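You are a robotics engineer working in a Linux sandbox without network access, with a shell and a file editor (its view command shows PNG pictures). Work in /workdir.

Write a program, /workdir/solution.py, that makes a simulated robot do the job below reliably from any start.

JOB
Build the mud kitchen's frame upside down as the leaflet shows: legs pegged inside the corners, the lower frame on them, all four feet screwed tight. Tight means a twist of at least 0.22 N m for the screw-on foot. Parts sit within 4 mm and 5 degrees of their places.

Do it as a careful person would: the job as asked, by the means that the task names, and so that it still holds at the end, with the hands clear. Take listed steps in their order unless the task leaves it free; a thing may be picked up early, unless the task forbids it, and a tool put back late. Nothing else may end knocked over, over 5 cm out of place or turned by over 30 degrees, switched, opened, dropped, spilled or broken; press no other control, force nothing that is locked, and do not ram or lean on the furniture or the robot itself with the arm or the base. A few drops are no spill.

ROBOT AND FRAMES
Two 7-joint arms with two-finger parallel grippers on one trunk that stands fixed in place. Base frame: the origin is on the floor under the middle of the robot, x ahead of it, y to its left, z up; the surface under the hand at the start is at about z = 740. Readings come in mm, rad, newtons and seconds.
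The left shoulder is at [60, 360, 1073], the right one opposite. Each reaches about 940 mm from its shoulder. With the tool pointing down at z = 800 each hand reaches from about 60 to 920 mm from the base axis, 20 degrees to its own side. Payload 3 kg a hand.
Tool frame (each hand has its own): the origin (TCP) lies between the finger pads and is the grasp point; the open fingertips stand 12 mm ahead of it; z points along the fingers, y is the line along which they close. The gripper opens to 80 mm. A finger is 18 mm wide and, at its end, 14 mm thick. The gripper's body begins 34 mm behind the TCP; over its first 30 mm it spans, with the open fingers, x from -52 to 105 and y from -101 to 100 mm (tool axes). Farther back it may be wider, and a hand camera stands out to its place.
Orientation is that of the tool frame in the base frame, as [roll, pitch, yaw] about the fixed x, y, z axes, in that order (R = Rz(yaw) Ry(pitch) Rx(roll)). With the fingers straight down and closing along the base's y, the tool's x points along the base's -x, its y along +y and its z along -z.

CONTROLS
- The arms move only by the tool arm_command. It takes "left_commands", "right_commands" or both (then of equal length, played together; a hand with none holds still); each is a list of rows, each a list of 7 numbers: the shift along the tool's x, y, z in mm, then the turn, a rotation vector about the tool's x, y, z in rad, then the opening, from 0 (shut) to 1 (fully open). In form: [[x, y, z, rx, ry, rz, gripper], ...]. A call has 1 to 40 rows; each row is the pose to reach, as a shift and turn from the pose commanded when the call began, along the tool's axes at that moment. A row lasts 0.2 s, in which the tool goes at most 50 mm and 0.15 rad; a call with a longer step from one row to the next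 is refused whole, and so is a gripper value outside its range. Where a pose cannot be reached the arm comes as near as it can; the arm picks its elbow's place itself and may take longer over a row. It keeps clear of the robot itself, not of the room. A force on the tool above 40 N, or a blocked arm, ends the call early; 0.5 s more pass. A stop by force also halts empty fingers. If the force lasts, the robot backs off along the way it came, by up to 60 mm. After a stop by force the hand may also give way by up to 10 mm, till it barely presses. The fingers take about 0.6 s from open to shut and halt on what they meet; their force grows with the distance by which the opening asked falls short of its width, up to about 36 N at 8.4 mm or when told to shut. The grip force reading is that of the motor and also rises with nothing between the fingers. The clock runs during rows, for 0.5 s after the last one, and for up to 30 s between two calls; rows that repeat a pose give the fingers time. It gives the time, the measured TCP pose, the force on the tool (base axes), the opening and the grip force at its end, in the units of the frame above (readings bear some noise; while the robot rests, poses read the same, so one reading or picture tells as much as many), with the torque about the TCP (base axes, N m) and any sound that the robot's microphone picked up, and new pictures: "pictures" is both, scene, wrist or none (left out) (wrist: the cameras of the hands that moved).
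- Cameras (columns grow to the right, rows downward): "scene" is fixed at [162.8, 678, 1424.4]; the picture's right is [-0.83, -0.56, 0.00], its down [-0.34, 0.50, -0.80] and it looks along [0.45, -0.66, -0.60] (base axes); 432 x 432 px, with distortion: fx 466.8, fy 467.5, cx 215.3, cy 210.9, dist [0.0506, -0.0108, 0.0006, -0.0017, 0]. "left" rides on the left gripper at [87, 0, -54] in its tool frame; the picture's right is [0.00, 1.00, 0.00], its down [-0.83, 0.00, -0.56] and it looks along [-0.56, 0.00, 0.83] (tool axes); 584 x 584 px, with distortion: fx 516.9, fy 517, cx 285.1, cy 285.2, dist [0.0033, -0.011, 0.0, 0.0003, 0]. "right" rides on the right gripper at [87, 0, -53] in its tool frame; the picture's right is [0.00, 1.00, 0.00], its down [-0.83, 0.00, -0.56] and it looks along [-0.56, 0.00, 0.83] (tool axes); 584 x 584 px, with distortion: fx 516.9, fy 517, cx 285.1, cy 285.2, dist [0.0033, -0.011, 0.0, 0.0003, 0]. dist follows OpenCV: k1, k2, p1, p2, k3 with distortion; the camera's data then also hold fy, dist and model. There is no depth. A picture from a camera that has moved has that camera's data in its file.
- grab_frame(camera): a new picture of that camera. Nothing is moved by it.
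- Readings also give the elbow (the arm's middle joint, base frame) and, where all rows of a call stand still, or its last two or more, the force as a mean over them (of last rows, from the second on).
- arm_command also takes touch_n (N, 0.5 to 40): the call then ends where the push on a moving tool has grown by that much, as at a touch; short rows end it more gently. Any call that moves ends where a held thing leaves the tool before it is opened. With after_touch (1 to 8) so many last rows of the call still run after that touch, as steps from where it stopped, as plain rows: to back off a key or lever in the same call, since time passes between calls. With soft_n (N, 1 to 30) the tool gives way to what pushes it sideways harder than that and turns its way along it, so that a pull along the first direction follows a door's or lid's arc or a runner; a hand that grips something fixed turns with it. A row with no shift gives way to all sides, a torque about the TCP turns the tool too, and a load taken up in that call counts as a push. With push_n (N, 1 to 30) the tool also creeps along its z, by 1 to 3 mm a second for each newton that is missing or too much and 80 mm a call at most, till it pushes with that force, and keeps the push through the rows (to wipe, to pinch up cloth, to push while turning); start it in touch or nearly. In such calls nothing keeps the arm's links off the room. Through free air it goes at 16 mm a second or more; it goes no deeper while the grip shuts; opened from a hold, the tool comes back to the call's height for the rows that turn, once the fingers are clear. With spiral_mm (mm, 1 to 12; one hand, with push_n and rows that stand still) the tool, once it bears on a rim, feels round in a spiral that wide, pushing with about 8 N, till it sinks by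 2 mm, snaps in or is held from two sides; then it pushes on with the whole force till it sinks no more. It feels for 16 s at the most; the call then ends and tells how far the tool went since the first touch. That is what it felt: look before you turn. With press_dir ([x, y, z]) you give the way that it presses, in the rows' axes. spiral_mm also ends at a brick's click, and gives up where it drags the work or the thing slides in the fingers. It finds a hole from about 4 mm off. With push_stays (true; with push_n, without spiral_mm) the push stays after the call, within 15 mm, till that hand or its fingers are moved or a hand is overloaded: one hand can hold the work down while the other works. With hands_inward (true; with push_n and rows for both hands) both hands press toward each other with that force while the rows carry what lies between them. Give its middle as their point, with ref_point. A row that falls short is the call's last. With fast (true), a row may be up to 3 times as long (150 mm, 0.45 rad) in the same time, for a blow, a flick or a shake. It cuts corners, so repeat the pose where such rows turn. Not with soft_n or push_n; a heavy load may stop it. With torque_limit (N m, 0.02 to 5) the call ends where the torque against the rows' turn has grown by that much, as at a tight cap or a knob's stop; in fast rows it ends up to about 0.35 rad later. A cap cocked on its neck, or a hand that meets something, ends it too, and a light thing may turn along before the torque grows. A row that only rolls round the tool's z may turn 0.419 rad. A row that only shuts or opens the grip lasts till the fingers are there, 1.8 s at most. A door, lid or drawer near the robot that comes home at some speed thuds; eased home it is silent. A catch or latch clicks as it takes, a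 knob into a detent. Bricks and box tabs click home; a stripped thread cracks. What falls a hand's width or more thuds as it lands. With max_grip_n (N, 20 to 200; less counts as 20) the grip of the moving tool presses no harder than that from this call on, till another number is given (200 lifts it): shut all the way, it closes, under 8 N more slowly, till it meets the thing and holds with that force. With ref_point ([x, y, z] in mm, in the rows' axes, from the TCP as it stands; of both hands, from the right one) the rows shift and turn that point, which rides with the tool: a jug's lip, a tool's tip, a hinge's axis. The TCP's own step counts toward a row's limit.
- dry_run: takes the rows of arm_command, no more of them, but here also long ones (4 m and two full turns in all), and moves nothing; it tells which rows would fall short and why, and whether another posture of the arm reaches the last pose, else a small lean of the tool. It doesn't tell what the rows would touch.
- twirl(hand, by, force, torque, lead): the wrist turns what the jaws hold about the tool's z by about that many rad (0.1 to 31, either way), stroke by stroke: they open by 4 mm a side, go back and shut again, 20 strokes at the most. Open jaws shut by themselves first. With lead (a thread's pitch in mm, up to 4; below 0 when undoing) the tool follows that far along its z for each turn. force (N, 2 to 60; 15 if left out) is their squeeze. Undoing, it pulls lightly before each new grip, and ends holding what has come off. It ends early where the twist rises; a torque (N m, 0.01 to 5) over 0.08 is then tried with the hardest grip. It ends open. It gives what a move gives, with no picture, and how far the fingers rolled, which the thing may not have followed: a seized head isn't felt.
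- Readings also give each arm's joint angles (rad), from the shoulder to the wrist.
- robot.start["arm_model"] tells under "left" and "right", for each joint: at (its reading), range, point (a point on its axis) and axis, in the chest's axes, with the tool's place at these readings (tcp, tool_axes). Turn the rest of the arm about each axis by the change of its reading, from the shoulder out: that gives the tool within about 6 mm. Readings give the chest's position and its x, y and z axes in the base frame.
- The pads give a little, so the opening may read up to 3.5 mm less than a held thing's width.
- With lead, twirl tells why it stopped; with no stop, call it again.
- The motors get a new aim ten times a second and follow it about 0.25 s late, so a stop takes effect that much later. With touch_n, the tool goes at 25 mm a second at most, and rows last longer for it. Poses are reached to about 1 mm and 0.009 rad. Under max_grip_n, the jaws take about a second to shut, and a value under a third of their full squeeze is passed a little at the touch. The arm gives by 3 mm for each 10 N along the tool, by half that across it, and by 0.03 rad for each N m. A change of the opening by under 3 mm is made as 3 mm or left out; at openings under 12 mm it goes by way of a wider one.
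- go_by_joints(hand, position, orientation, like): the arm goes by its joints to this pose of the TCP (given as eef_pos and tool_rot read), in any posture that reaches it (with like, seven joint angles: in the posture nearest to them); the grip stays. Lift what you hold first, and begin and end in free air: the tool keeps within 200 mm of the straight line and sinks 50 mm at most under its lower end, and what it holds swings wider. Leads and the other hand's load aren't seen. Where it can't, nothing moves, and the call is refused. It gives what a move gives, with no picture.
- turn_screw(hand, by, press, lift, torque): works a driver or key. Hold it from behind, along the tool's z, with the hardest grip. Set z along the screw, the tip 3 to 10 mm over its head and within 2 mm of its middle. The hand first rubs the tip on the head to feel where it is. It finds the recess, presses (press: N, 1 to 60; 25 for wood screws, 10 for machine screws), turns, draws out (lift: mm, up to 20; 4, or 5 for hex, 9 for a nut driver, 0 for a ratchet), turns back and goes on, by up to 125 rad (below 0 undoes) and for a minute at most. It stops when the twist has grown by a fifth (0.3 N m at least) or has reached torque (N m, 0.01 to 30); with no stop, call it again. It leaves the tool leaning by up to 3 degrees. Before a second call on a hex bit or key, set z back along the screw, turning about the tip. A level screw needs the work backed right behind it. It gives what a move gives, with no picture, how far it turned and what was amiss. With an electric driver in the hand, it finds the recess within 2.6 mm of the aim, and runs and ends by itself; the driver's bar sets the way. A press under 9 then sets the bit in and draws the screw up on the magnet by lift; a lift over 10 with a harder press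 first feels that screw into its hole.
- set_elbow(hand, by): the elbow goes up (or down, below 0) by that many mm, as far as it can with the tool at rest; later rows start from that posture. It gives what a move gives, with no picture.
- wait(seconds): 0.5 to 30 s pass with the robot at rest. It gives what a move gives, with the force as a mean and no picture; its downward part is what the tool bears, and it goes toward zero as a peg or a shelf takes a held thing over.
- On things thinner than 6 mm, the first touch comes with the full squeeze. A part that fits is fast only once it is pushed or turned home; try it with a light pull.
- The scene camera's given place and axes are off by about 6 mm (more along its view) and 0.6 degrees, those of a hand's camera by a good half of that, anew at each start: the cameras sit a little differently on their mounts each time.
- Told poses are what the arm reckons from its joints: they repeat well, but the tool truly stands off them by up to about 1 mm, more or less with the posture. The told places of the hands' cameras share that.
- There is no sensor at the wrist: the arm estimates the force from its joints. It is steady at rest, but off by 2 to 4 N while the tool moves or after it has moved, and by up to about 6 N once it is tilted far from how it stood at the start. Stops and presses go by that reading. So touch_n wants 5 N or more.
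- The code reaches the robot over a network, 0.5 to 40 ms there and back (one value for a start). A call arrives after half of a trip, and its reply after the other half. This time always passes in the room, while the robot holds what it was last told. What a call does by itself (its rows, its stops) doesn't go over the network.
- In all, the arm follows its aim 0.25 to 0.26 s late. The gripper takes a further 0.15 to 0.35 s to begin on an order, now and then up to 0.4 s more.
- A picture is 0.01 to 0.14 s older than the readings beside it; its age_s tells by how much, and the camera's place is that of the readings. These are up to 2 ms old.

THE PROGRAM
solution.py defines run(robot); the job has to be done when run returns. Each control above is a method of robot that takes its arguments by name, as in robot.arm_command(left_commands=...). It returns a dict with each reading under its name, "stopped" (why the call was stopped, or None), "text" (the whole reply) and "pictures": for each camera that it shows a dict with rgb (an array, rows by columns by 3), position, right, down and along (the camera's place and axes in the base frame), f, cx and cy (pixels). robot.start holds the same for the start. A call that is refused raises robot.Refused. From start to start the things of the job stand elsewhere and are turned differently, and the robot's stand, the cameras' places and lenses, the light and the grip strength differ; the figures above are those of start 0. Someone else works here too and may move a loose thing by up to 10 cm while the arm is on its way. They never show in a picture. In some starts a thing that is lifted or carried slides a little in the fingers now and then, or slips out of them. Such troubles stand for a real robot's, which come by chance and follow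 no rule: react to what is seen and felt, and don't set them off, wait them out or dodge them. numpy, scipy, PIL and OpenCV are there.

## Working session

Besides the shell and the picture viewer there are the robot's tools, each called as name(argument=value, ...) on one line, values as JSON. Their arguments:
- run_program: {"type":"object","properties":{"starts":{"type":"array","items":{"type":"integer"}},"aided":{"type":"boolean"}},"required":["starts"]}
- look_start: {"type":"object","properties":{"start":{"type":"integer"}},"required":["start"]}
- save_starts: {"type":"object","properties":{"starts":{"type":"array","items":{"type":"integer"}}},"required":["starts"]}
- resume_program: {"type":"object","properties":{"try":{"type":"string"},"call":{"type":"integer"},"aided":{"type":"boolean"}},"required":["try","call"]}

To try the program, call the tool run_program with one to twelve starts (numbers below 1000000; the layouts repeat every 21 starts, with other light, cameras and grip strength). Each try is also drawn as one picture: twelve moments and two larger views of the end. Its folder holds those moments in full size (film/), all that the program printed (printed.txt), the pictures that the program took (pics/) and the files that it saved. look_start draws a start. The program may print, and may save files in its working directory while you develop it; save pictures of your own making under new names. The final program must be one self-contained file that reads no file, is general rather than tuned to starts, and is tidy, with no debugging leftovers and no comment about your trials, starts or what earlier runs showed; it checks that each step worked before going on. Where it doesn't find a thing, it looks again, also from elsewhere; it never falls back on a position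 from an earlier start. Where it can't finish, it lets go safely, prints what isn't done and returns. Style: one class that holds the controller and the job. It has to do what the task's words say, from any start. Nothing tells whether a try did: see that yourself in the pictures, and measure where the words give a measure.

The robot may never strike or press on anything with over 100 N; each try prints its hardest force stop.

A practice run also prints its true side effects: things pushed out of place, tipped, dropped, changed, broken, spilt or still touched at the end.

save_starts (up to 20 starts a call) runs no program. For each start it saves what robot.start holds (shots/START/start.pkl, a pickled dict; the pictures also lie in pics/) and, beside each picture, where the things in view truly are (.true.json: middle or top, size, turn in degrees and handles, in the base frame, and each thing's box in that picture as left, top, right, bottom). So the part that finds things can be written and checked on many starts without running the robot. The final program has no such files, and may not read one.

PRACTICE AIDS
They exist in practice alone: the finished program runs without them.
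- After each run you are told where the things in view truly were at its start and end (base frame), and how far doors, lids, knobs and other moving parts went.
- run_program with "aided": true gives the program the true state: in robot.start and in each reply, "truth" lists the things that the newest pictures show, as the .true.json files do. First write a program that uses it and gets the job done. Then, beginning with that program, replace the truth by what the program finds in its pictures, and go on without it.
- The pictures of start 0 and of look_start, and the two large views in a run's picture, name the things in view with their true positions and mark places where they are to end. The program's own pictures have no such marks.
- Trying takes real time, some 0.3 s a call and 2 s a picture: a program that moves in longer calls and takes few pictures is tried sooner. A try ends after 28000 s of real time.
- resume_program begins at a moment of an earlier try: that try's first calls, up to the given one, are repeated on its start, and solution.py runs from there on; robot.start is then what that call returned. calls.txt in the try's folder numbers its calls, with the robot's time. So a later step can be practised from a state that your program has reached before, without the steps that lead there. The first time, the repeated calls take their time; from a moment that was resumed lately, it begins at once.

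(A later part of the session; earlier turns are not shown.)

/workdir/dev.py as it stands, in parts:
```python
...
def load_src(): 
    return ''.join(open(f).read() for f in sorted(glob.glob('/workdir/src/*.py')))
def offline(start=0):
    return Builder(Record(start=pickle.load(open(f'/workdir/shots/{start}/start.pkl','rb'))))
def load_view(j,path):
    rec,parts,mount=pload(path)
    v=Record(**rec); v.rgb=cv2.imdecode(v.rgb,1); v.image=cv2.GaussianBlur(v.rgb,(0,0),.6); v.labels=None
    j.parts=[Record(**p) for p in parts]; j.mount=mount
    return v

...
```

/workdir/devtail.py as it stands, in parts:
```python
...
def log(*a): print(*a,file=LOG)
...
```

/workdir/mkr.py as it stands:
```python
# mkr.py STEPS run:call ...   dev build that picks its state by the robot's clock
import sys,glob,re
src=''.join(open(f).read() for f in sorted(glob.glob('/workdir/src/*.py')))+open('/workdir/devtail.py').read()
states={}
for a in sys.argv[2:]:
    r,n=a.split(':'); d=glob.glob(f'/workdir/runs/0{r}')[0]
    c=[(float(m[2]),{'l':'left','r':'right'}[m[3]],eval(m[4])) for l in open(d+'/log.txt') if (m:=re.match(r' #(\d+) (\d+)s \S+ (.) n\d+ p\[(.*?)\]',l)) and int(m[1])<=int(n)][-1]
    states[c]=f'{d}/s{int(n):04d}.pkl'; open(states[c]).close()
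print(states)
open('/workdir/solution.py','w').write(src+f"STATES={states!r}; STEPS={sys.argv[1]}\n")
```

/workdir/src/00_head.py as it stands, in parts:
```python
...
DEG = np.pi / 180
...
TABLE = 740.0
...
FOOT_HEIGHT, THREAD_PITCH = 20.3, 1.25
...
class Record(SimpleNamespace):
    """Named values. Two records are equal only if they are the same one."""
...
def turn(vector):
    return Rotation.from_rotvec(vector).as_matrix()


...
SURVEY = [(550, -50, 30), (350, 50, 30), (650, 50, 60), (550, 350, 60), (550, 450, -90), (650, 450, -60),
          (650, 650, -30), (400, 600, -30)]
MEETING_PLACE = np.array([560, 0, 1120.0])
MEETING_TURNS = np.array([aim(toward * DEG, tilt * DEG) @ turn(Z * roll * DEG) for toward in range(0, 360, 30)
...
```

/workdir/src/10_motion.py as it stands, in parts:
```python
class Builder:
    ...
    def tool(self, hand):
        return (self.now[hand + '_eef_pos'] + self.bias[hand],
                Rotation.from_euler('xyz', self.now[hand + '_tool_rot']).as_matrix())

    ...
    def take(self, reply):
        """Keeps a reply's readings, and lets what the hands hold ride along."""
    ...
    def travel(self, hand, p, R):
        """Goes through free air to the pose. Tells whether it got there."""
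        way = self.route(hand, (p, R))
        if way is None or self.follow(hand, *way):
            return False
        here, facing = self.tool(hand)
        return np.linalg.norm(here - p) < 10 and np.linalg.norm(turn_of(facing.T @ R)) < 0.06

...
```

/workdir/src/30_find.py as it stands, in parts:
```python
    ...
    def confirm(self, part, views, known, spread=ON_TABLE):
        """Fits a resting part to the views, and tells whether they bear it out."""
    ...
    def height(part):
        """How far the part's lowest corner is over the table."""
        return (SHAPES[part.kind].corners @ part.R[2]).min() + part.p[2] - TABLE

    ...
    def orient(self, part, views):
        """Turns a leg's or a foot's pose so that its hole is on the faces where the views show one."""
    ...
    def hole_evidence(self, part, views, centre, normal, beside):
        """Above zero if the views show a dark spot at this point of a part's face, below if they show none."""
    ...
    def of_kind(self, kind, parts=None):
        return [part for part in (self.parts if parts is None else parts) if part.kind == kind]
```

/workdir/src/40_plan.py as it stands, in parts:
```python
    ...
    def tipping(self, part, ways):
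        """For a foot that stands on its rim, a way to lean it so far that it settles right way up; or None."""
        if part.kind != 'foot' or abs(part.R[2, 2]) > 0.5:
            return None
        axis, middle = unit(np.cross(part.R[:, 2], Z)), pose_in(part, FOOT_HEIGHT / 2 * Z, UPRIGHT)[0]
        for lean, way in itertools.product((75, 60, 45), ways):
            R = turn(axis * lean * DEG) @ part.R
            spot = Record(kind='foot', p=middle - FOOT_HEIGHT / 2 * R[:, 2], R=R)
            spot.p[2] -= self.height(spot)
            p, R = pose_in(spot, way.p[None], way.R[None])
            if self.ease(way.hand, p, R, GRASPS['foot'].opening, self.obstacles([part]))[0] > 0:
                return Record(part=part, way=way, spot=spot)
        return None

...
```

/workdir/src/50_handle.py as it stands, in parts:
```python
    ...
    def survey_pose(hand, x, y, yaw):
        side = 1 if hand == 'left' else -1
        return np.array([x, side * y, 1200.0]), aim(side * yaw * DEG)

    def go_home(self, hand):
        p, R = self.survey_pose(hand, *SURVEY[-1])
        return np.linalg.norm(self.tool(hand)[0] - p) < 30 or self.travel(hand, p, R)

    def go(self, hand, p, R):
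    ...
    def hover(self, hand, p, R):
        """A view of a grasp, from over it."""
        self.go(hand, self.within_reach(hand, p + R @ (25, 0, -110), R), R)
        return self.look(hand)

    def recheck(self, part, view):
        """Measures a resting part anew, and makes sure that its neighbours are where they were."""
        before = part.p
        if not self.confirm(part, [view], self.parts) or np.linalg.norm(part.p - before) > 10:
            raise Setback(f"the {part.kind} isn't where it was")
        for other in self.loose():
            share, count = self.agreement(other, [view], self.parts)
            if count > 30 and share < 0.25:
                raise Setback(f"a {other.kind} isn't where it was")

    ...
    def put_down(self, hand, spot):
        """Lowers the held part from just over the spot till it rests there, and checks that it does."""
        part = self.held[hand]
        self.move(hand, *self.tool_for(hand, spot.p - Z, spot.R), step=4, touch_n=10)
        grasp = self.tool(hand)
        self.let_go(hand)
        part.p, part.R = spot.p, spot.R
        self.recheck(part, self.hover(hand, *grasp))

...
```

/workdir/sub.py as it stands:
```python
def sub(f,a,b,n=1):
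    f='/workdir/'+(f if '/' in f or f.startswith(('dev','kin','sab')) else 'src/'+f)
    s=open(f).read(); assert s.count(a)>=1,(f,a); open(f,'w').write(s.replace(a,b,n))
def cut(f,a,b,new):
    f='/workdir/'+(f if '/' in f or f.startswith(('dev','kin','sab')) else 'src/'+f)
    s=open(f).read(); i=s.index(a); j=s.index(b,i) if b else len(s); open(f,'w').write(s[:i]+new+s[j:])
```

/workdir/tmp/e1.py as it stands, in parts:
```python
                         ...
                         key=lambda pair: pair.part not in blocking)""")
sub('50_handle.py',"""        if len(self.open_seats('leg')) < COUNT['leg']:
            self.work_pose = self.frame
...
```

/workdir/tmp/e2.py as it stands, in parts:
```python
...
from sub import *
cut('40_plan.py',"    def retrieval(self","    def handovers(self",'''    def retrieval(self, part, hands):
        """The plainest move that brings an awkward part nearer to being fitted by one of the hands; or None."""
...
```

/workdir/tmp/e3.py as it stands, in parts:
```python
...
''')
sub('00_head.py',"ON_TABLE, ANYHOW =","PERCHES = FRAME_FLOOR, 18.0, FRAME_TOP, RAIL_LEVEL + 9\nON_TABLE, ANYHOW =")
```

```bash
cd /workdir && cp -r src bak/src_038 && python3 - <<'E'
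from sub import *
sub('50_handle.py','''        p, R = self.survey_pose(hand, *SURVEY[-1])
        return np.linalg.norm(self.tool(hand)[0] - p) < 30 or self.travel(hand, p, R)
''','''        """Takes the hand aside, and its arm back to the usual posture if that has drifted."""
        p, R = self.survey_pose(hand, *SURVEY[-1])
        if np.linalg.norm(self.tool(hand)[0] - p) < 30 or self.travel(hand, p, R):
            if self.held[hand] is None and np.abs(np.subtract(self.now[hand + '_joint angles'], HOME_JOINTS)).max() > 0.6:
                with contextlib.suppress(self.robot.Refused):
                    self.take(self.robot.go_by_joints(hand=hand, position=self.now[hand + '_eef_pos'],
                                                      orientation=self.now[hand + '_tool_rot'], like=HOME_JOINTS))
''')
sub('00_head.py','''MEETING_PLACE =''','''HOME_JOINTS = [0.0, -0.5, -0.5, 2.2, -0.25, 1.4, -0.9]
MEETING_PLACE =''')
sub('40_plan.py','''            spot.p[2] -= self.height(spot)
''','''            spot.p[2] -= self.height(spot)
            spot.settled = Record(p=np.r_[spot.p[:2], TABLE], R=turn(axis * 90 * DEG) @ part.R)
''')
sub('50_handle.py','''        part.p, part.R = spot.p, spot.R
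        self.recheck(part, self.hover(hand, *grasp))''','''        rest = getattr(spot, 'settled', spot)
        part.p, part.R = rest.p, rest.R
        self.recheck(part, self.hover(hand, *grasp))''')
E
grep -n "go_home" src/*.py; cat tmp/st.py; cat pk.py; cat show.py | head -40
```

```text
src/50_handle.py:9:    def go_home(self, hand):
src/50_handle.py:20:        self.go_home(self.other(hand))
src/50_handle.py:31:            self.go_home(hand)
src/50_handle.py:38:                self.go_home(hand)
src/50_handle.py:51:        self.go_home(self.other(hand))
src/70_run.py:29:                    self.go_home(hand)
exec(open('/workdir/dev.py').read()); exec(load_src())
def state(run,n):
    j=offline(0); vars(j).update(pload(glob.glob(f'/workdir/runs/0{run}')[0]+f'/s{int(n):04d}.pkl')); j.unseen=NOTHING
    return j
import pickle,types
class _U(pickle.Unpickler):
    def find_class(s,m,n): return Record if n in('SimpleNamespace','Record') else super().find_class(m,n)
class _P(pickle.Pickler):
    def reducer_override(s,o): return (types.SimpleNamespace,(),vars(o)) if isinstance(o,types.SimpleNamespace) else NotImplemented
def pload(f): return _U(open(f,'rb')).load()
def pdump(o,f):
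    with open(f,'wb') as h: _P(h).dump(o)
# show.py RUNDIR n1,n2 [o|f] [x0,y0,x1,y1]   o: overlay, f: overlay only
import sys
exec(open('/workdir/dev.py').read()); exec(load_src())
J=offline(0); ims=[]
run=glob.glob(f'/workdir/runs/0{sys.argv[1]}*')[0]
for n in sys.argv[2].split(','):
    f=min(glob.glob(run+'/v*.pkl'),key=lambda f:abs(int(f[-8:-4])-int(n)))
    v=load_view(J,f)
    im=draw(J,v,J.parts,2) if len(sys.argv)>3 and sys.argv[3]=='o' else cv2.resize(v.rgb[:,:,::-1],None,fx=2,fy=2,interpolation=cv2.INTER_CUBIC)
    if len(sys.argv)>4:
        x0,y0,x1,y1=[2*int(x) for x in sys.argv[4].split(',')]; im=im[y0:y1,x0:x1]
    im=cv2.resize(im,(520,int(520*im.shape[0]/im.shape[1])),interpolation=cv2.INTER_AREA)
    cv2.putText(im,f[-8:-4],(5,25),0,.8,(0,255,255),2); ims.append(im)
grid(ims,'/workdir/tmp/a.png',min(3,len(ims)))
```

```bash
cd /workdir && cat dev.py | head -60; cat > tmp/f1.py <<'E'
exec(open('/workdir/dev.py').read()); exec(load_src())
import re
J=offline(0)
for d in sorted(glob.glob('/workdir/runs/028*')+glob.glob('/workdir/runs/03*')):
    L=open(d+'/log.txt').read().split('\n'); out=[]
    for i,l in enumerate(L):
        m=re.match(r' #(\d+) look . hover',l)
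        if m and (f:=re.match(r'    fit foot \[(.*?)\]',L[i+1])):
            v=load_view(J,f'{d}/v{int(m[1]):04d}.pkl'); p=np.array(f[1].split(),float)
            foot=min(J.of_kind('foot'),key=lambda q:np.linalg.norm(q.p-p)); foot.p=p
            a=J.hole_evidence(foot,[v],FOOT_HEIGHT*Z,Z,X); b=J.hole_evidence(foot,[v],0*Z,-Z,X)
            out.append(f'{m[1]}:{a:.2f}/{b:.2f}'+('' if foot.R[2,2]>.99 else f'({foot.R[2,2]:.1f})'))
    print(d[-12:],*out)
E
python3 tmp/f1.py
```

```text
import glob,pickle,json,numpy as np,cv2,sys,time
np.set_printoptions(precision=2,suppress=True,linewidth=160)
def draw(J,view,parts,scale=2,others=None,reach=2):
    im=cv2.resize(view.rgb[:,:,::-1],None,fx=scale,fy=scale,interpolation=cv2.INTER_CUBIC)
    for part in parts:
        m=J.match_edges(view,part,reach,others)
        if not len(m.points): continue
        w,e=J.edge_errors(m); px=J.project(view,w)[0]
        for q,ee,ww in zip(px,e,m.weight):
            c=(255,0,0) if ww<.1 else (0,255,0) if abs(ee)<.6 else (0,255,255) if abs(ee)<1.2 else (0,0,255)
            q=((q+.5)*scale-.5)*16
            cv2.circle(im,(int(q[0]),int(q[1])),int(14*max(1,scale*.6)),c,-1,cv2.LINE_AA,4)
    return im
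def grid(ims,out,cols=3):
    ims=list(ims)
    while len(ims)%cols: ims.append(np.zeros_like(ims[0]))
    cv2.imwrite(out,np.vstack([np.hstack(ims[i:i+cols]) for i in range(0,len(ims),cols)]))
def load_src(): 
    return ''.join(open(f).read() for f in sorted(glob.glob('/workdir/src/*.py')))
def offline(start=0):
    return Builder(Record(start=pickle.load(open(f'/workdir/shots/{start}/start.pkl','rb'))))
def load_view(j,path):
    rec,parts,mount=pload(path)
    v=Record(**rec); v.rgb=cv2.imdecode(v.rgb,1); v.image=cv2.GaussianBlur(v.rgb,(0,0),.6); v.labels=None
    j.parts=[Record(**p) for p in parts]; j.mount=mount
    return v

def survey_dir(s): return [d for d in sorted(glob.glob(f'/workdir/runs/0[12][019]_start{s}')) if int(d.split('/')[-1][:3]) in (19,20,21)][0]
def survey(s):
    j=offline(s); d=survey_dir(s)
    views=[load_view(j,f) for f in sorted(glob.glob(d+'/v*.pkl'))]
    j.parts=[]; j.mount={h:np.zeros(6) for h in HANDS}
    return j,views,pickle.load(open(d+'/truth.pkl','rb'))[0]
def found(s):
    j=offline(s); j.parts,j.mount,j.table_top,off,j.table_tint=pload(f'/workdir/tmp/found{s}.pkl'); j.unseen=NOTHING; return j
def plan_map(j,extra=(),k=.28,title=''):
    im=np.full((int(900*k),int(1600*k),3),40,np.uint8)
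    def poly(P,c,fill=True):
        q=cv2.convexHull(np.c_[(750-P[:,1])*k,(1230-P[:,0])*k].round().astype(np.int32))
        cv2.fillConvexPoly(im,q,c) if fill else cv2.polylines(im,[q],True,c,1)
    poly(j.table_top.corners,(70,110,70))
    col={'frame':(90,150,200),'leg':(0,255,255),'peg':(0,0,255),'foot':(0,0,0),'leaflet':(220,220,220)}
    for p in j.parts:
        for so in (SHAPES[p.kind].solids if p.kind=='peg' else [SHAPES[p.kind].bounds]): poly(so.corners@p.R.T+p.p,col.get(p.kind,(160,210,240)))
    for p in extra: poly(SHAPES[p.kind].bounds.corners@p.R.T+p.p,(255,0,255),False)
    cv2.putText(im,title,(3,18),0,.55,(255,255,255),1)
    return im
exec(open('/workdir/pk.py').read())
/028_start21 36:-0.17/0.00 49:-0.20/0.00 51:-0.12/0.00 64:-0.10/0.00 434:-0.15/0.00 492:-0.15/0.00 551:-0.13/0.00 611:-0.14/0.00
/028_start26 36:-0.11/0.00 49:-0.10/0.00 51:-0.18/0.00 64:-0.16/0.00 67:-0.13/0.00 80:-0.09/0.00 82:-0.09/0.00 468:-0.13/0.00 546:-0.14/0.00 604:-0.11/0.00 647:-0.14/0.00 706:-0.06/0.00
/028_start31 39:-0.09/0.00 52:-0.13/0.00 55:-0.16/0.00 68:-0.16/0.00 86:-0.14/0.00 99:-0.16/0.00 426:-0.15/0.00 502:-0.15/0.00 562:-0.14/0.00 621:-0.14/0.00
/028_start32 36:-0.20/0.00 49:-0.20/0.00 67:-0.11/0.00 80:-0.12/0.00 415:-0.10/0.00 475:-0.16/0.00 535:-0.14/0.00 593:-0.14/0.00 734:-0.13/0.00 772:-0.16/0.00 834:-0.16/0.00 872:-0.16/0.00 1013:-0.16/0.00 1051:-0.16/0.00 1192:-0.15/0.00 1230:-0.16/0.00
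/028_start33 36:-0.15/0.00 49:-0.16/0.00 84:-0.18/0.00 97:-0.18/0.00 392:-0.16/0.00 451:-0.14/0.00 495:-0.13/0.00 555:-0.15/0.00 614:-0.15/0.00
/028_start34 124:-0.18/0.00 137:-0.16/0.00 140:-0.14/0.00 153:-0.15/0.00 171:-0.13/0.00 184:-0.11/0.00 594:-0.14/0.00 652:-0.16/0.00 727:-0.13/0.00 786:-0.14/0.00
/028_start35 51:-0.18/0.00 64:-0.20/0.00 81:-0.16/0.00 94:-0.12/0.00 401:-0.14/0.00 461:-0.16/0.00 519:-0.16/0.00 578:-0.12/0.00
/028_start36 36:-0.12/0.00 49:-0.11/0.00 51:-0.07/0.00 64:-0.10/0.00
/028_start37 52:-0.10/0.00 65:-0.13/0.00
/028_start38 52:-0.11/0.00 65:-0.13/0.00 67:-0.16/0.00 80:-0.16/0.00 480:-0.14/0.00 681:-0.13/0.00 741:-0.12/0.00 816:-0.16/0.00
/028_start39 67:-0.10/0.00 80:-0.12/0.00 392:-0.15/0.00 434:-0.14/0.00 493:-0.15/0.00 563:-0.16/0.00 622:-0.18/0.00 635:-0.16/0.00 637:-0.15/0.00
/028_start40 36:-0.16/0.00 49:-0.19/0.00 458:-0.12/0.00 535:-0.13/0.00 595:-0.15/0.00 653:-0.13/0.00
/030_start54 39:-0.11/0.00 52:-0.14/0.00 87:-0.16/0.00 100:-0.20/0.00 483:-0.15/0.00 543:-0.12/0.00 604:-0.15/0.00 663:-0.12/0.00
/030_start55 67:-0.10/0.00 80:-0.10/0.00 97:-0.17/0.00 110:-0.16/0.00 129:-0.16/0.00 142:-0.11/0.00
/030_start56 51:-0.20/0.00 64:-0.16/0.00 81:-0.15/0.00 94:-0.14/0.00 406:-0.14/0.00 469:-0.16/0.00 529:-0.13/0.00 602:-0.12/0.00
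/030_start57 36:-0.10/0.00 49:-0.10/0.00 51:-0.10/0.00 64:-0.13/0.00
/031_start36
/032_start37
/033_start57
/034_start51
/035_start50
/036_start43
/037_start50 197:0.00/0.05(0.0) 210:0.00/-0.05(0.7)
/038_start46
```

```bash
cd /workdir && python3 - <<'E'
from sub import *
sub('50_handle.py','''        before = part.p
        if not self.confirm(part, [view], self.parts) or np.linalg.norm(part.p - before) > 10:
''','''        before, confirmed = part.p, self.confirm(part, [view], self.parts)
        if part.kind == 'foot' and abs(part.R[2, 2]) > 0.9:
            self.orient(part, [view])
        if not confirmed or np.linalg.norm(part.p - before) > 10:
''')
E
grep -n "STATE\|PLAN\|SETBACK" runs/037_start50/log.txt | head; head -3 runs/037_start50/calls.txt; cat runs/037_start50/printed.txt | head; grep -n "STATE\|PLAN\|SETBACK" runs/035_start50/log.txt | head -20
```

```text
115:STATE 180
116:PLAN leg [ 759.83 -336.82  739.99] PARK [ 810. -510.  740.]
140:STATE 195
141:PLAN foot [ 758.66 -241.62  756.95] TIP [ 758.28 -238.66  751.96]
165:STATE 210
166:SETBACK 210  next_righting
167:STATE 210
168:STATE 210
1 2.2 s arm_command
2 5.7 s arm_command
3 9.4 s arm_command
seated 0 clock 420 real 309
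34:SETBACK 121 the frame is not to be seen survey>take_stock>adopt_frame
133:SETBACK 219 the frame is not to be seen survey>take_stock>adopt_frame
232:SETBACK 317 the frame is not to be seen survey>take_stock>adopt_frame
265:SETBACK 349 the frame is not to be seen survey>take_stock>adopt_frame
364:SETBACK 447 the frame is not to be seen survey>take_stock>adopt_frame
397:SETBACK 479 the frame is not to be seen survey>take_stock>adopt_frame
398:STATE 479
```

```bash
cd /workdir && python3 mkr.py 2 37_start50:195 && echo "ALLKINDS=True" >> solution.py
```

```text
{(401.0, 'right', (787.3, -497.3, 1018.0)): '/workdir/runs/037_start50/s0195.pkl'}
```

resume_program(try="037_start50", call=195, aided=true)

```text
start 50: the program ran to its end; ended at 651 s after 114 calls; force stops 0; side effects: fr peg3 on the floor; picture: runs/039_start50/film.png
truly, at the start (base frame, mm): upturned top frame middle [634.0, 13.0, 773.0], turned -86.0 degrees; pine leg middle [772.0, 344.0, 839.0], turned -129.0 degrees; red locking peg middle [454.0, 268.0, 751.0], turned -9.0 degrees; pine leg middle [762.0, -336.0, 839.0], turned 60.0 degrees; red locking peg middle [471.0, -271.0, 751.0], turned -24.0 degrees; pine leg middle [633.0, -283.0, 839.0], turned 38.0 degrees; red locking peg middle [577.0, -238.0, 751.0], turned -23.0 degrees; pine leg middle [643.0, 247.0, 839.0], turned -76.0 degrees; red locking peg middle [519.0, 266.0, 751.0], turned 1.0 degrees; long lower rail middle [674.0, 461.0, 749.0], turned -174.0 degrees; short lower rail middle [546.0, 378.0, 749.0], turned -8.0 degrees; long lower rail middle [685.0, -431.0, 749.0], turned 4.0 degrees; short lower rail middle [557.0, -368.0, 749.0], turned -4.0 degrees; screw-on foot middle [769.0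, 270.0, 750.0], turned 68.0 degrees; screw-on foot middle [793.0, -267.0, 750.0], turned -166.0 degrees; screw-on foot middle [657.0, -534.0, 750.0], turned -56.0 degrees
truly, at the end (base frame, mm): upturned top frame middle [634.0, 13.0, 773.0], turned -86.0 degrees; pine leg middle [772.0, 344.0, 839.0], turned -129.0 degrees; red locking peg middle [430.0, 278.0, 751.0], turned -66.0 degrees; pine leg middle [811.0, -509.0, 839.0], turned 60.0 degrees; red locking peg middle [471.0, -271.0, 751.0], turned -24.0 degrees; pine leg middle [633.0, -283.0, 839.0], turned 38.0 degrees; red locking peg middle [577.0, -238.0, 751.0], turned -23.0 degrees; pine leg middle [615.0, 303.0, 839.0], turned -76.0 degrees; red locking peg middle [549.0, 4.0, 11.0], turned 59.0 degrees; long lower rail middle [674.0, 461.0, 749.0], turned -174.0 degrees; short lower rail middle [546.0, 378.0, 749.0], turned -8.0 degrees; long lower rail middle [685.0, -431.0, 749.0], turned 4.0 degrees; short lower rail middle [557.0, -368.0, 749.0], turned -4.0 degrees; screw-on foot middle [769.0, 270.0, 750.0], turned 68.0 degrees; screw-on foot middle [759.0, -239.0, 750.0], turned 167.0 degrees; screw-on foot middle [657.0, -534.0, 750.0], turned -56.0 degrees
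seated 0 clock 650 real 270
```

```bash
cd /workdir && grep -v "survey<survey\|look . survey" runs/039_start50/log.txt | cut -c1-220 | head -120
```

```text
 #196 405s go_home<survey r n11 p[400.3, -601.5, 1199.3] F[0.1, 0.1, 0.6] w49.6 q[-0.2 -0.5 -0.3  2.2 -0.1  1.4 -1. ]    
 #244 500s go_home<survey l n4 p[399.4, 599.5, 1201.2] F[1.2, 1.7, 0.0] w80.0 q[ 0.  -0.5 -0.5  2.2 -0.3  1.4 -0.9]    
 #260 524s go_home<survey r n4 p[400.2, -599.6, 1200.4] F[1.5, 0.1, 1.4] w79.6 q[ 0.1 -0.5 -0.5  2.2 -0.3  1.4 -0.9]    
 #277 577s go_home<survey l n4 p[399.4, 600.0, 1200.0] F[-0.5, 1.2, 0.1] w80.0 q[-0.  -0.5 -0.5  2.2 -0.2  1.4 -0.9]    
 #294 601s go_home<survey r n4 p[400.4, -600.5, 1200.3] F[1.4, -0.7, 1.2] w79.6 q[-0.  -0.5 -0.5  2.2 -0.2  1.4 -0.9]    
   LOOSE long rail [ 682.61 -432.07  749.51] up [0. 0. 1.] q0.91
   LOOSE long rail [674.42 461.4  748.23] up [-0.  0.  1.] q0.83
   LOOSE leg [ 808.21 -510.27  740.04] up [-0.  0.  1.] q0.89
   LOOSE leg [772.82 343.87 739.59] up [-0.  0.  1.] q0.84
   LOOSE leg [ 630.39 -283.85  740.46] up [-0.  0.  1.] q0.88
   LOOSE short rail [ 554.6  -368.23  749.66] up [0. 0. 1.] q0.88
   LOOSE short rail [545.97 378.74 748.48] up [-0.  0.  1.] q0.79
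   LOOSE foot [ 654.26 -534.5   740.56] up [ 0. -0.  1.] q0.91
   LOOSE foot [769.21 269.69 739.68] up [-0.  0.  1.] q0.90
   LOOSE foot [819.28  -6.14 740.07] up [-0.  0.  1.] q0.91
   LOOSE peg [ 572.3  -252.19  751.53] up [ 0. -0.  1.] q0.81
   LOOSE peg [ 466.41 -285.85  751.84] up [ 0. -0.  1.] q0.74
   LOOSE foot [ 758.65 -241.59  757.03] up [0. 1. 0.] q0.84
   LOOSE leg [615.74 302.73 739.71] up [-0.  0.  1.] q0.87
   LOOSE peg [442.88 283.87 750.37] up [ 0. -0.  1.] q0.78
STATE 294
PLAN foot [ 758.65 -241.59  757.03] TIP [ 758.26 -238.63  751.96]
PICK foot right [ 758.65 -241.59  757.03] tilt 21 ease 7
 #295 636s go<hover r n22 p[777.3, -225.5, 876.3] F[0.1, -1.8, 2.3] w49.6 q[ 0.3  1.  -0.1  0.9 -0.1  1.5 -1.5]    
 #296 look r hover<pick<pick
    fit foot [ 759.58 -240.82  757.03] d[ 0.93  0.77 -0.01] r[ 0.   -0.   -0.24] q0.61 n49
 #297 638s go<pick r n2 p[768.0, -221.4, 802.5] F[1.3, -2.2, 1.8] w49.6 q[ 0.3  1.1 -0.1  1.  -0.1  1.3 -1.4]    
 #298 639s pick<pick r n1 p[763.6, -226.4, 784.1] F[0.7, -1.0, 2.3] w49.6 q[ 0.3  1.1 -0.1  1.  -0.1  1.3 -1.4]    
 #299 640s pick<pick r n2 p[759.1, -232.3, 766.1] F[0.4, -1.0, 2.1] w49.6 q[ 0.3  1.1 -0.1  1.1 -0.1  1.2 -1.4] {'touch_n': 12}   
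 #300 642s set_jaws<pick r n1 p[758.9, -231.9, 766.1] F[1.6, -1.7, 2.6] w32.8 q[ 0.3  1.1 -0.1  1.1 -0.1  1.2 -1.4] {'max_grip_n': 200}   
 #301 643s pick<pick r n3 p[758.3, -232.2, 797.8] F[0.2, -3.3, 0.9] w32.8 q[ 0.3  1.1 -0.2  1.1 -0.1  1.3 -1.5]    
 #302 look r check_load<pick<pick
    fit foot [ 758.5  -240.74  788.72] d[-0.5   0.37 -0.01] r[ 0. -0.  0.] q0.58 n25
    fit foot [ 757.98 -242.1   787.38] d[-1.02 -0.98 -1.35] r[ 8.23  0.66 -1.33] q0.68 n32
 #303 645s go<bring r n6 p[760.0, -238.3, 794.2] F[-0.7, -1.3, -0.5] w32.8 q[-0.1  1.1  0.2  1.1  0.3  1.3 -1.9]    
 #304 look r check_load<bring<relocate
    fit foot [ 756.6  -238.61  782.28] d[-2.42 -0.29  0.73] r[-0.  0.  0.] q0.88 n38
    fit foot [ 756.41 -236.61  782.52] d[-2.61  1.71  0.98] r[-3.48 -1.11  0.67] q0.98 n41
PUT [ 758.26 -238.63  751.96]
 #305 647s put_down<put_down r n8 p[761.4, -238.3, 764.0] F[-1.3, -1.0, 3.3] w32.8 q[-0.   1.2  0.2  1.   0.3  1.3 -1.9] {'touch_n': 10}   
 #306 648s set_jaws<draw_off r n1 p[761.3, -238.2, 762.8] F[-0.7, -0.8, 1.8] w49.8 q[-0.   1.2  0.2  1.   0.3  1.3 -1.9]    
 #307 650s draw_off<let_go r n3 p[777.5, -262.9, 809.9] F[-0.1, -1.1, 0.0] w49.8 q[-0.1  1.1  0.2  0.9  0.3  1.4 -1.9]    
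 #308 650s go<hover r n2 p[779.3, -308.6, 844.7] F[0.7, -0.9, -1.1] w49.8 q[-0.1  1.1  0.2  0.9  0.3  1.5 -1.9]    
 #309 look r hover<put_down<put_down
    fit foot [ 756.66 -239.83  740.  ] d[-1.6 -1.2  0. ] r[0. 0. 0.] q0.97 n65
STATE 309
SETBACK 309  next_righting
STATE 309
STATE 309
```

```bash
cd /workdir && cat runs/029_start50/printed.txt | head; grep -n "left the tool" runs/029_start50/log.txt | cut -c1-200; echo; cat stats.py; python3 stats.py 028 | cut -c1-260; python3 stats.py 030 | cut -c1-260
```

```text
import sys,glob,re
for d in sorted(glob.glob(f'/workdir/runs/{sys.argv[1]}_start*')):
    out=[];cur=None
    for l in open(d+'/log.txt'):
        if l.startswith('PICK'):
            k=l[5:].split(' left')[0].split(' right')[0]; cur=[k[0].upper() if 'rail' in k else k[:2] if k[0]=='f' else k[0],0,'']; out.append(cur)
        elif cur and l.startswith('PUT'): cur[2]+='>'
        elif l.startswith('SETBACK'): out.append(['!'+l.split()[1],0,''])
        elif cur and re.search(r"look . (check_load<fit_peg|check_load<bring<fit_leg|check_load<engages)|carry<catches .*touch_n",l): cur[1]+=1
    print(d.split('_')[-1],' '.join(f"{a}{n or ''}{c}" for a,n,c in out))
start21 fo> fo> fr> l1 l1 l1 l1 p1 p2 p2 p1 L2 L !298 L2 S2 S2 fo1 fo1 fo1 fo1
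start26 fo> fo> fo> fo !86 l1 l1 l1 l1 p1 p1 p2 p1 L2 L2 S2 S !399 S2 fo1 fo1 fo !609 fo1 fo1
start31 fo> fo> l> fo> fr> l1 l1 l1 l1 p1 p1 p1 p1 L2 L2 S2 S2 fo1 fo1 fo1 fo1
start32 fo> l> fo> l1 l1 l1 l1 p1 p1 p !204 p1 p1 L2 L2 S2 S2 fo1 fo1 fo1 fo17> !727 fo6> !827 fo17> !1006 fo17> !1185 fo1
start33 fo> fr> l> fo> l1 l1 l1 l1 p1 p1 p1 p1 L2 L2 S2 S2 fo1 fo !456 fo1 fo1 fo1
start34 p !40 l> l> l> fo> fo> l> fo> fr> p> l1 l1 l1 l1 p1 p1 p1 p1 L2 L2 S2 S4 !522 S2 fo1 fo1 fo1 fo1
start35 l> fo> l> fo> fr> l1 l1 l1 l1 p1 p1 p1 p1 L2 L2 S2 S2 fo1 fo1 fo1 fo1
start36 fo> fo> l1 l1 l !103 l1 l !161 !197 !229 !261 !293 !325 !357 !389 !421 !453 !485 !517 !549 !581
start37 l> fo> l1 l1 l1 l1 p1 p2 p1 p1 L !247 L2 !313 !346 !378 !410 !442 !474 !506 !538 !570 !602 !634 !666 !698 !730
start38 l> fo> fo> fr> l1 l1 l1 l1 p1 p1 p !221 p1 p1 L2 L !344 L2 S2 S2 fo1 !586 fo1 fo1 fo1
start39 p> l> fo> fr> l1 l1 l1 l1 p1 p1 p1 p1 L2 L2 S2 S2 fo !396 fo1 fo2 fo1 fo> fo1
start40 fo> fr> l1 l1 l1 l1 p1 p1 p1 p1 L2 L2 S3 S2> !378 S2 fo1 fo1 fo1 fo1
start54 fo> fr> l> fo> l1 l1 l !144 l1 l1 p1 p1 p1 p1 L2 L2 S2 S !412 S2 fo1 fo1 fo1 fo1
start55 p> l> fo> l> fo> l> fo> l1 l !167 l1 l1 l !247 !346 !444 !542 !640 !738 !836 !934 !1032 !1130 !1228 !1326 !1424 !1522
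start56 l> fo> l> fo> fr> l1 l1 l1 l1 p1 p1 p1 p1 L2 L2 S2 S2 fo1 fo1 fo1 fo1
start57 fo> fo> l1 l1 l1 l1 p1 p1 p1 p6> !257 p1 L !335 L2 !400 !433 !465 !497 !529 !561 !593 !625 !657 !689 !721 !753 !785
```

```bash
cd /workdir && cat src/*.py > tmp/all.py; awk 'length>120 {print FILENAME": "FNR": "length}' src/*.py; python3 -m pyflakes tmp/all.py 2>&1 | head; python3 - <<'E'
import re
s=open('/workdir/tmp/all.py').read()
names=set(re.findall(r'\b[A-Z][A-Z_]{2,}\b',s))|set(re.findall(r'def (\w+)',s))|set(re.findall(r'self\.(\w+)',s))
for n in sorted(names):
    if len(re.findall(r'\b'+n+r'\b',s))<2: print('once',n)
E
```

```text
src/00_head.py: 236: 126
src/00_head.py: 241: 123
src/00_head.py: 257: 123
src/10_motion.py: 125: 122
src/10_motion.py: 133: 121
src/30_find.py: 43: 121
src/30_find.py: 172: 125
src/30_find.py: 327: 121
src/40_plan.py: 34: 123
src/40_plan.py: 45: 122
src/40_plan.py: 46: 122
src/40_plan.py: 47: 122
src/40_plan.py: 121: 125
src/40_plan.py: 200: 122
src/40_plan.py: 263: 122
src/40_plan.py: 276: 121
src/40_plan.py: 327: 125
src/50_handle.py: 13: 122
src/50_handle.py: 213: 124
src/60_job.py: 133: 122
src/60_job.py: 143: 124
src/60_job.py: 229: 126
python3.13: No module named pyflakes
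once BORDER_REPLICATE
once INTER_NEAREST
once __init__
```

```bash
cd /workdir && awk 'length>120 {print FILENAME": "FNR": "$0}' src/*.py
```

```text
src/00_head.py: 236:                          grasp_group([(0, 0, 168)], quarters, [0]) + grasp_group([(0, 0, 165)], quarters, (-30, -15, 15, 30)),
src/00_head.py: 241:                           grasp_group([(0, 0, 15)], all_round, slight) + grasp_group([(0, 0, -5)], all_round, [0], FLIPPED)
src/00_head.py: 257:         seats += [('long rail', (0, SOCKET_Y * s, RAIL_LEVEL), 0, 2), ('short rail', (SOCKET_X * s, 0, RAIL_LEVEL), 90, 2)]
src/10_motion.py: 125:         return p + unit((self.shoulder[hand] - p) * (1, 1, 0)) * 1.1 * (span - np.clip(span, SPANS[0] + 5, SPANS[1] - 10))
src/10_motion.py: 133:             blocks.append(blocks_at(shape_blocks, posture.wrist, np.stack([along, inward, np.cross(along, inward)], -1)))
src/30_find.py: 43:                 labels[covered & ((labels == colour) | (shadows and part.kind == 'frame') & (labels == BLACK))] = UNKNOWN
src/30_find.py: 172:         support = self.on_lines(views, charts, points_on(edges), unit(edges[:, 1:] - edges[:, :1])).sum(1) * np.sqrt(lengths)
src/30_find.py: 327:             if facing > 0.2 and self.in_picture(view, pixels, depth).all() and not self.hidden(view, points, part).any():
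src/40_plan.py: 34:         """The ways to take the part among the fixed blocks, best first. Each holds the tool's pose in the part's frame."""
src/40_plan.py: 45:             merit = ease - table.cost[index] - np.abs(twist) - 12 * np.arccos(-turns[:, 2, 2].clip(-1, 1)) * (not fitting)
src/40_plan.py: 46:             ways += [Record(hand=hand, p=(places[i] - part.p) @ part.R, R=table.R[index[i]], ease=ease[i], index=index[i],
src/40_plan.py: 47:                             twist=twist[i], merit=merit[i] - 12 * self.failures.count((part, hand, index[i])), first=None)
src/40_plan.py: 121:                            for x in range(520, 721, 20) for y in range(-160, 161, 20) for to in np.arange(70, 111, 10) * DEG]
src/40_plan.py: 200:         cost = np.linalg.norm(places - part.p, axis=1) + 40 * np.linalg.norm(turn_of(turns @ part.R.T), axis=1) - 4 * room
src/40_plan.py: 263:                     ease = np.min([self.ease(hand, places[index] + by, turns[index], 0, fixed) for by in shifts[1::3]], 0)
src/40_plan.py: 276:             return np.concatenate([blocks_at(hand_blocks(opening), p - back * R[..., 2], R) for back in (0, 30, 60)], -3)
src/40_plan.py: 327:                         plans[hand] = np.linalg.norm(spot.p - part.p) - 10 * way.merit, Record(part=part, way=way, spot=spot)
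src/50_handle.py: 13:             if self.held[hand] is None and np.abs(np.subtract(self.now[hand + '_joint angles'], HOME_JOINTS)).max() > 0.6:
src/50_handle.py: 213:         """Presses the shut fingers on the part, slides it over the table to the spot, and checks that it has come along."""
src/60_job.py: 133:         """Presses a rail down, working its shoulders past the other rails' edges. Tells whether the tool got that low."""
src/60_job.py: 143:         """Turns the foot onto its stud till a light pull shows that the thread has it, and runs it most of the way down."""
src/60_job.py: 229:         tries = [Record(kind=seat.kind, p=p - out * R[:, 0], R=R) for out in ((0, 6, 13, 25) if seat.kind == 'peg' else (0,))]
```

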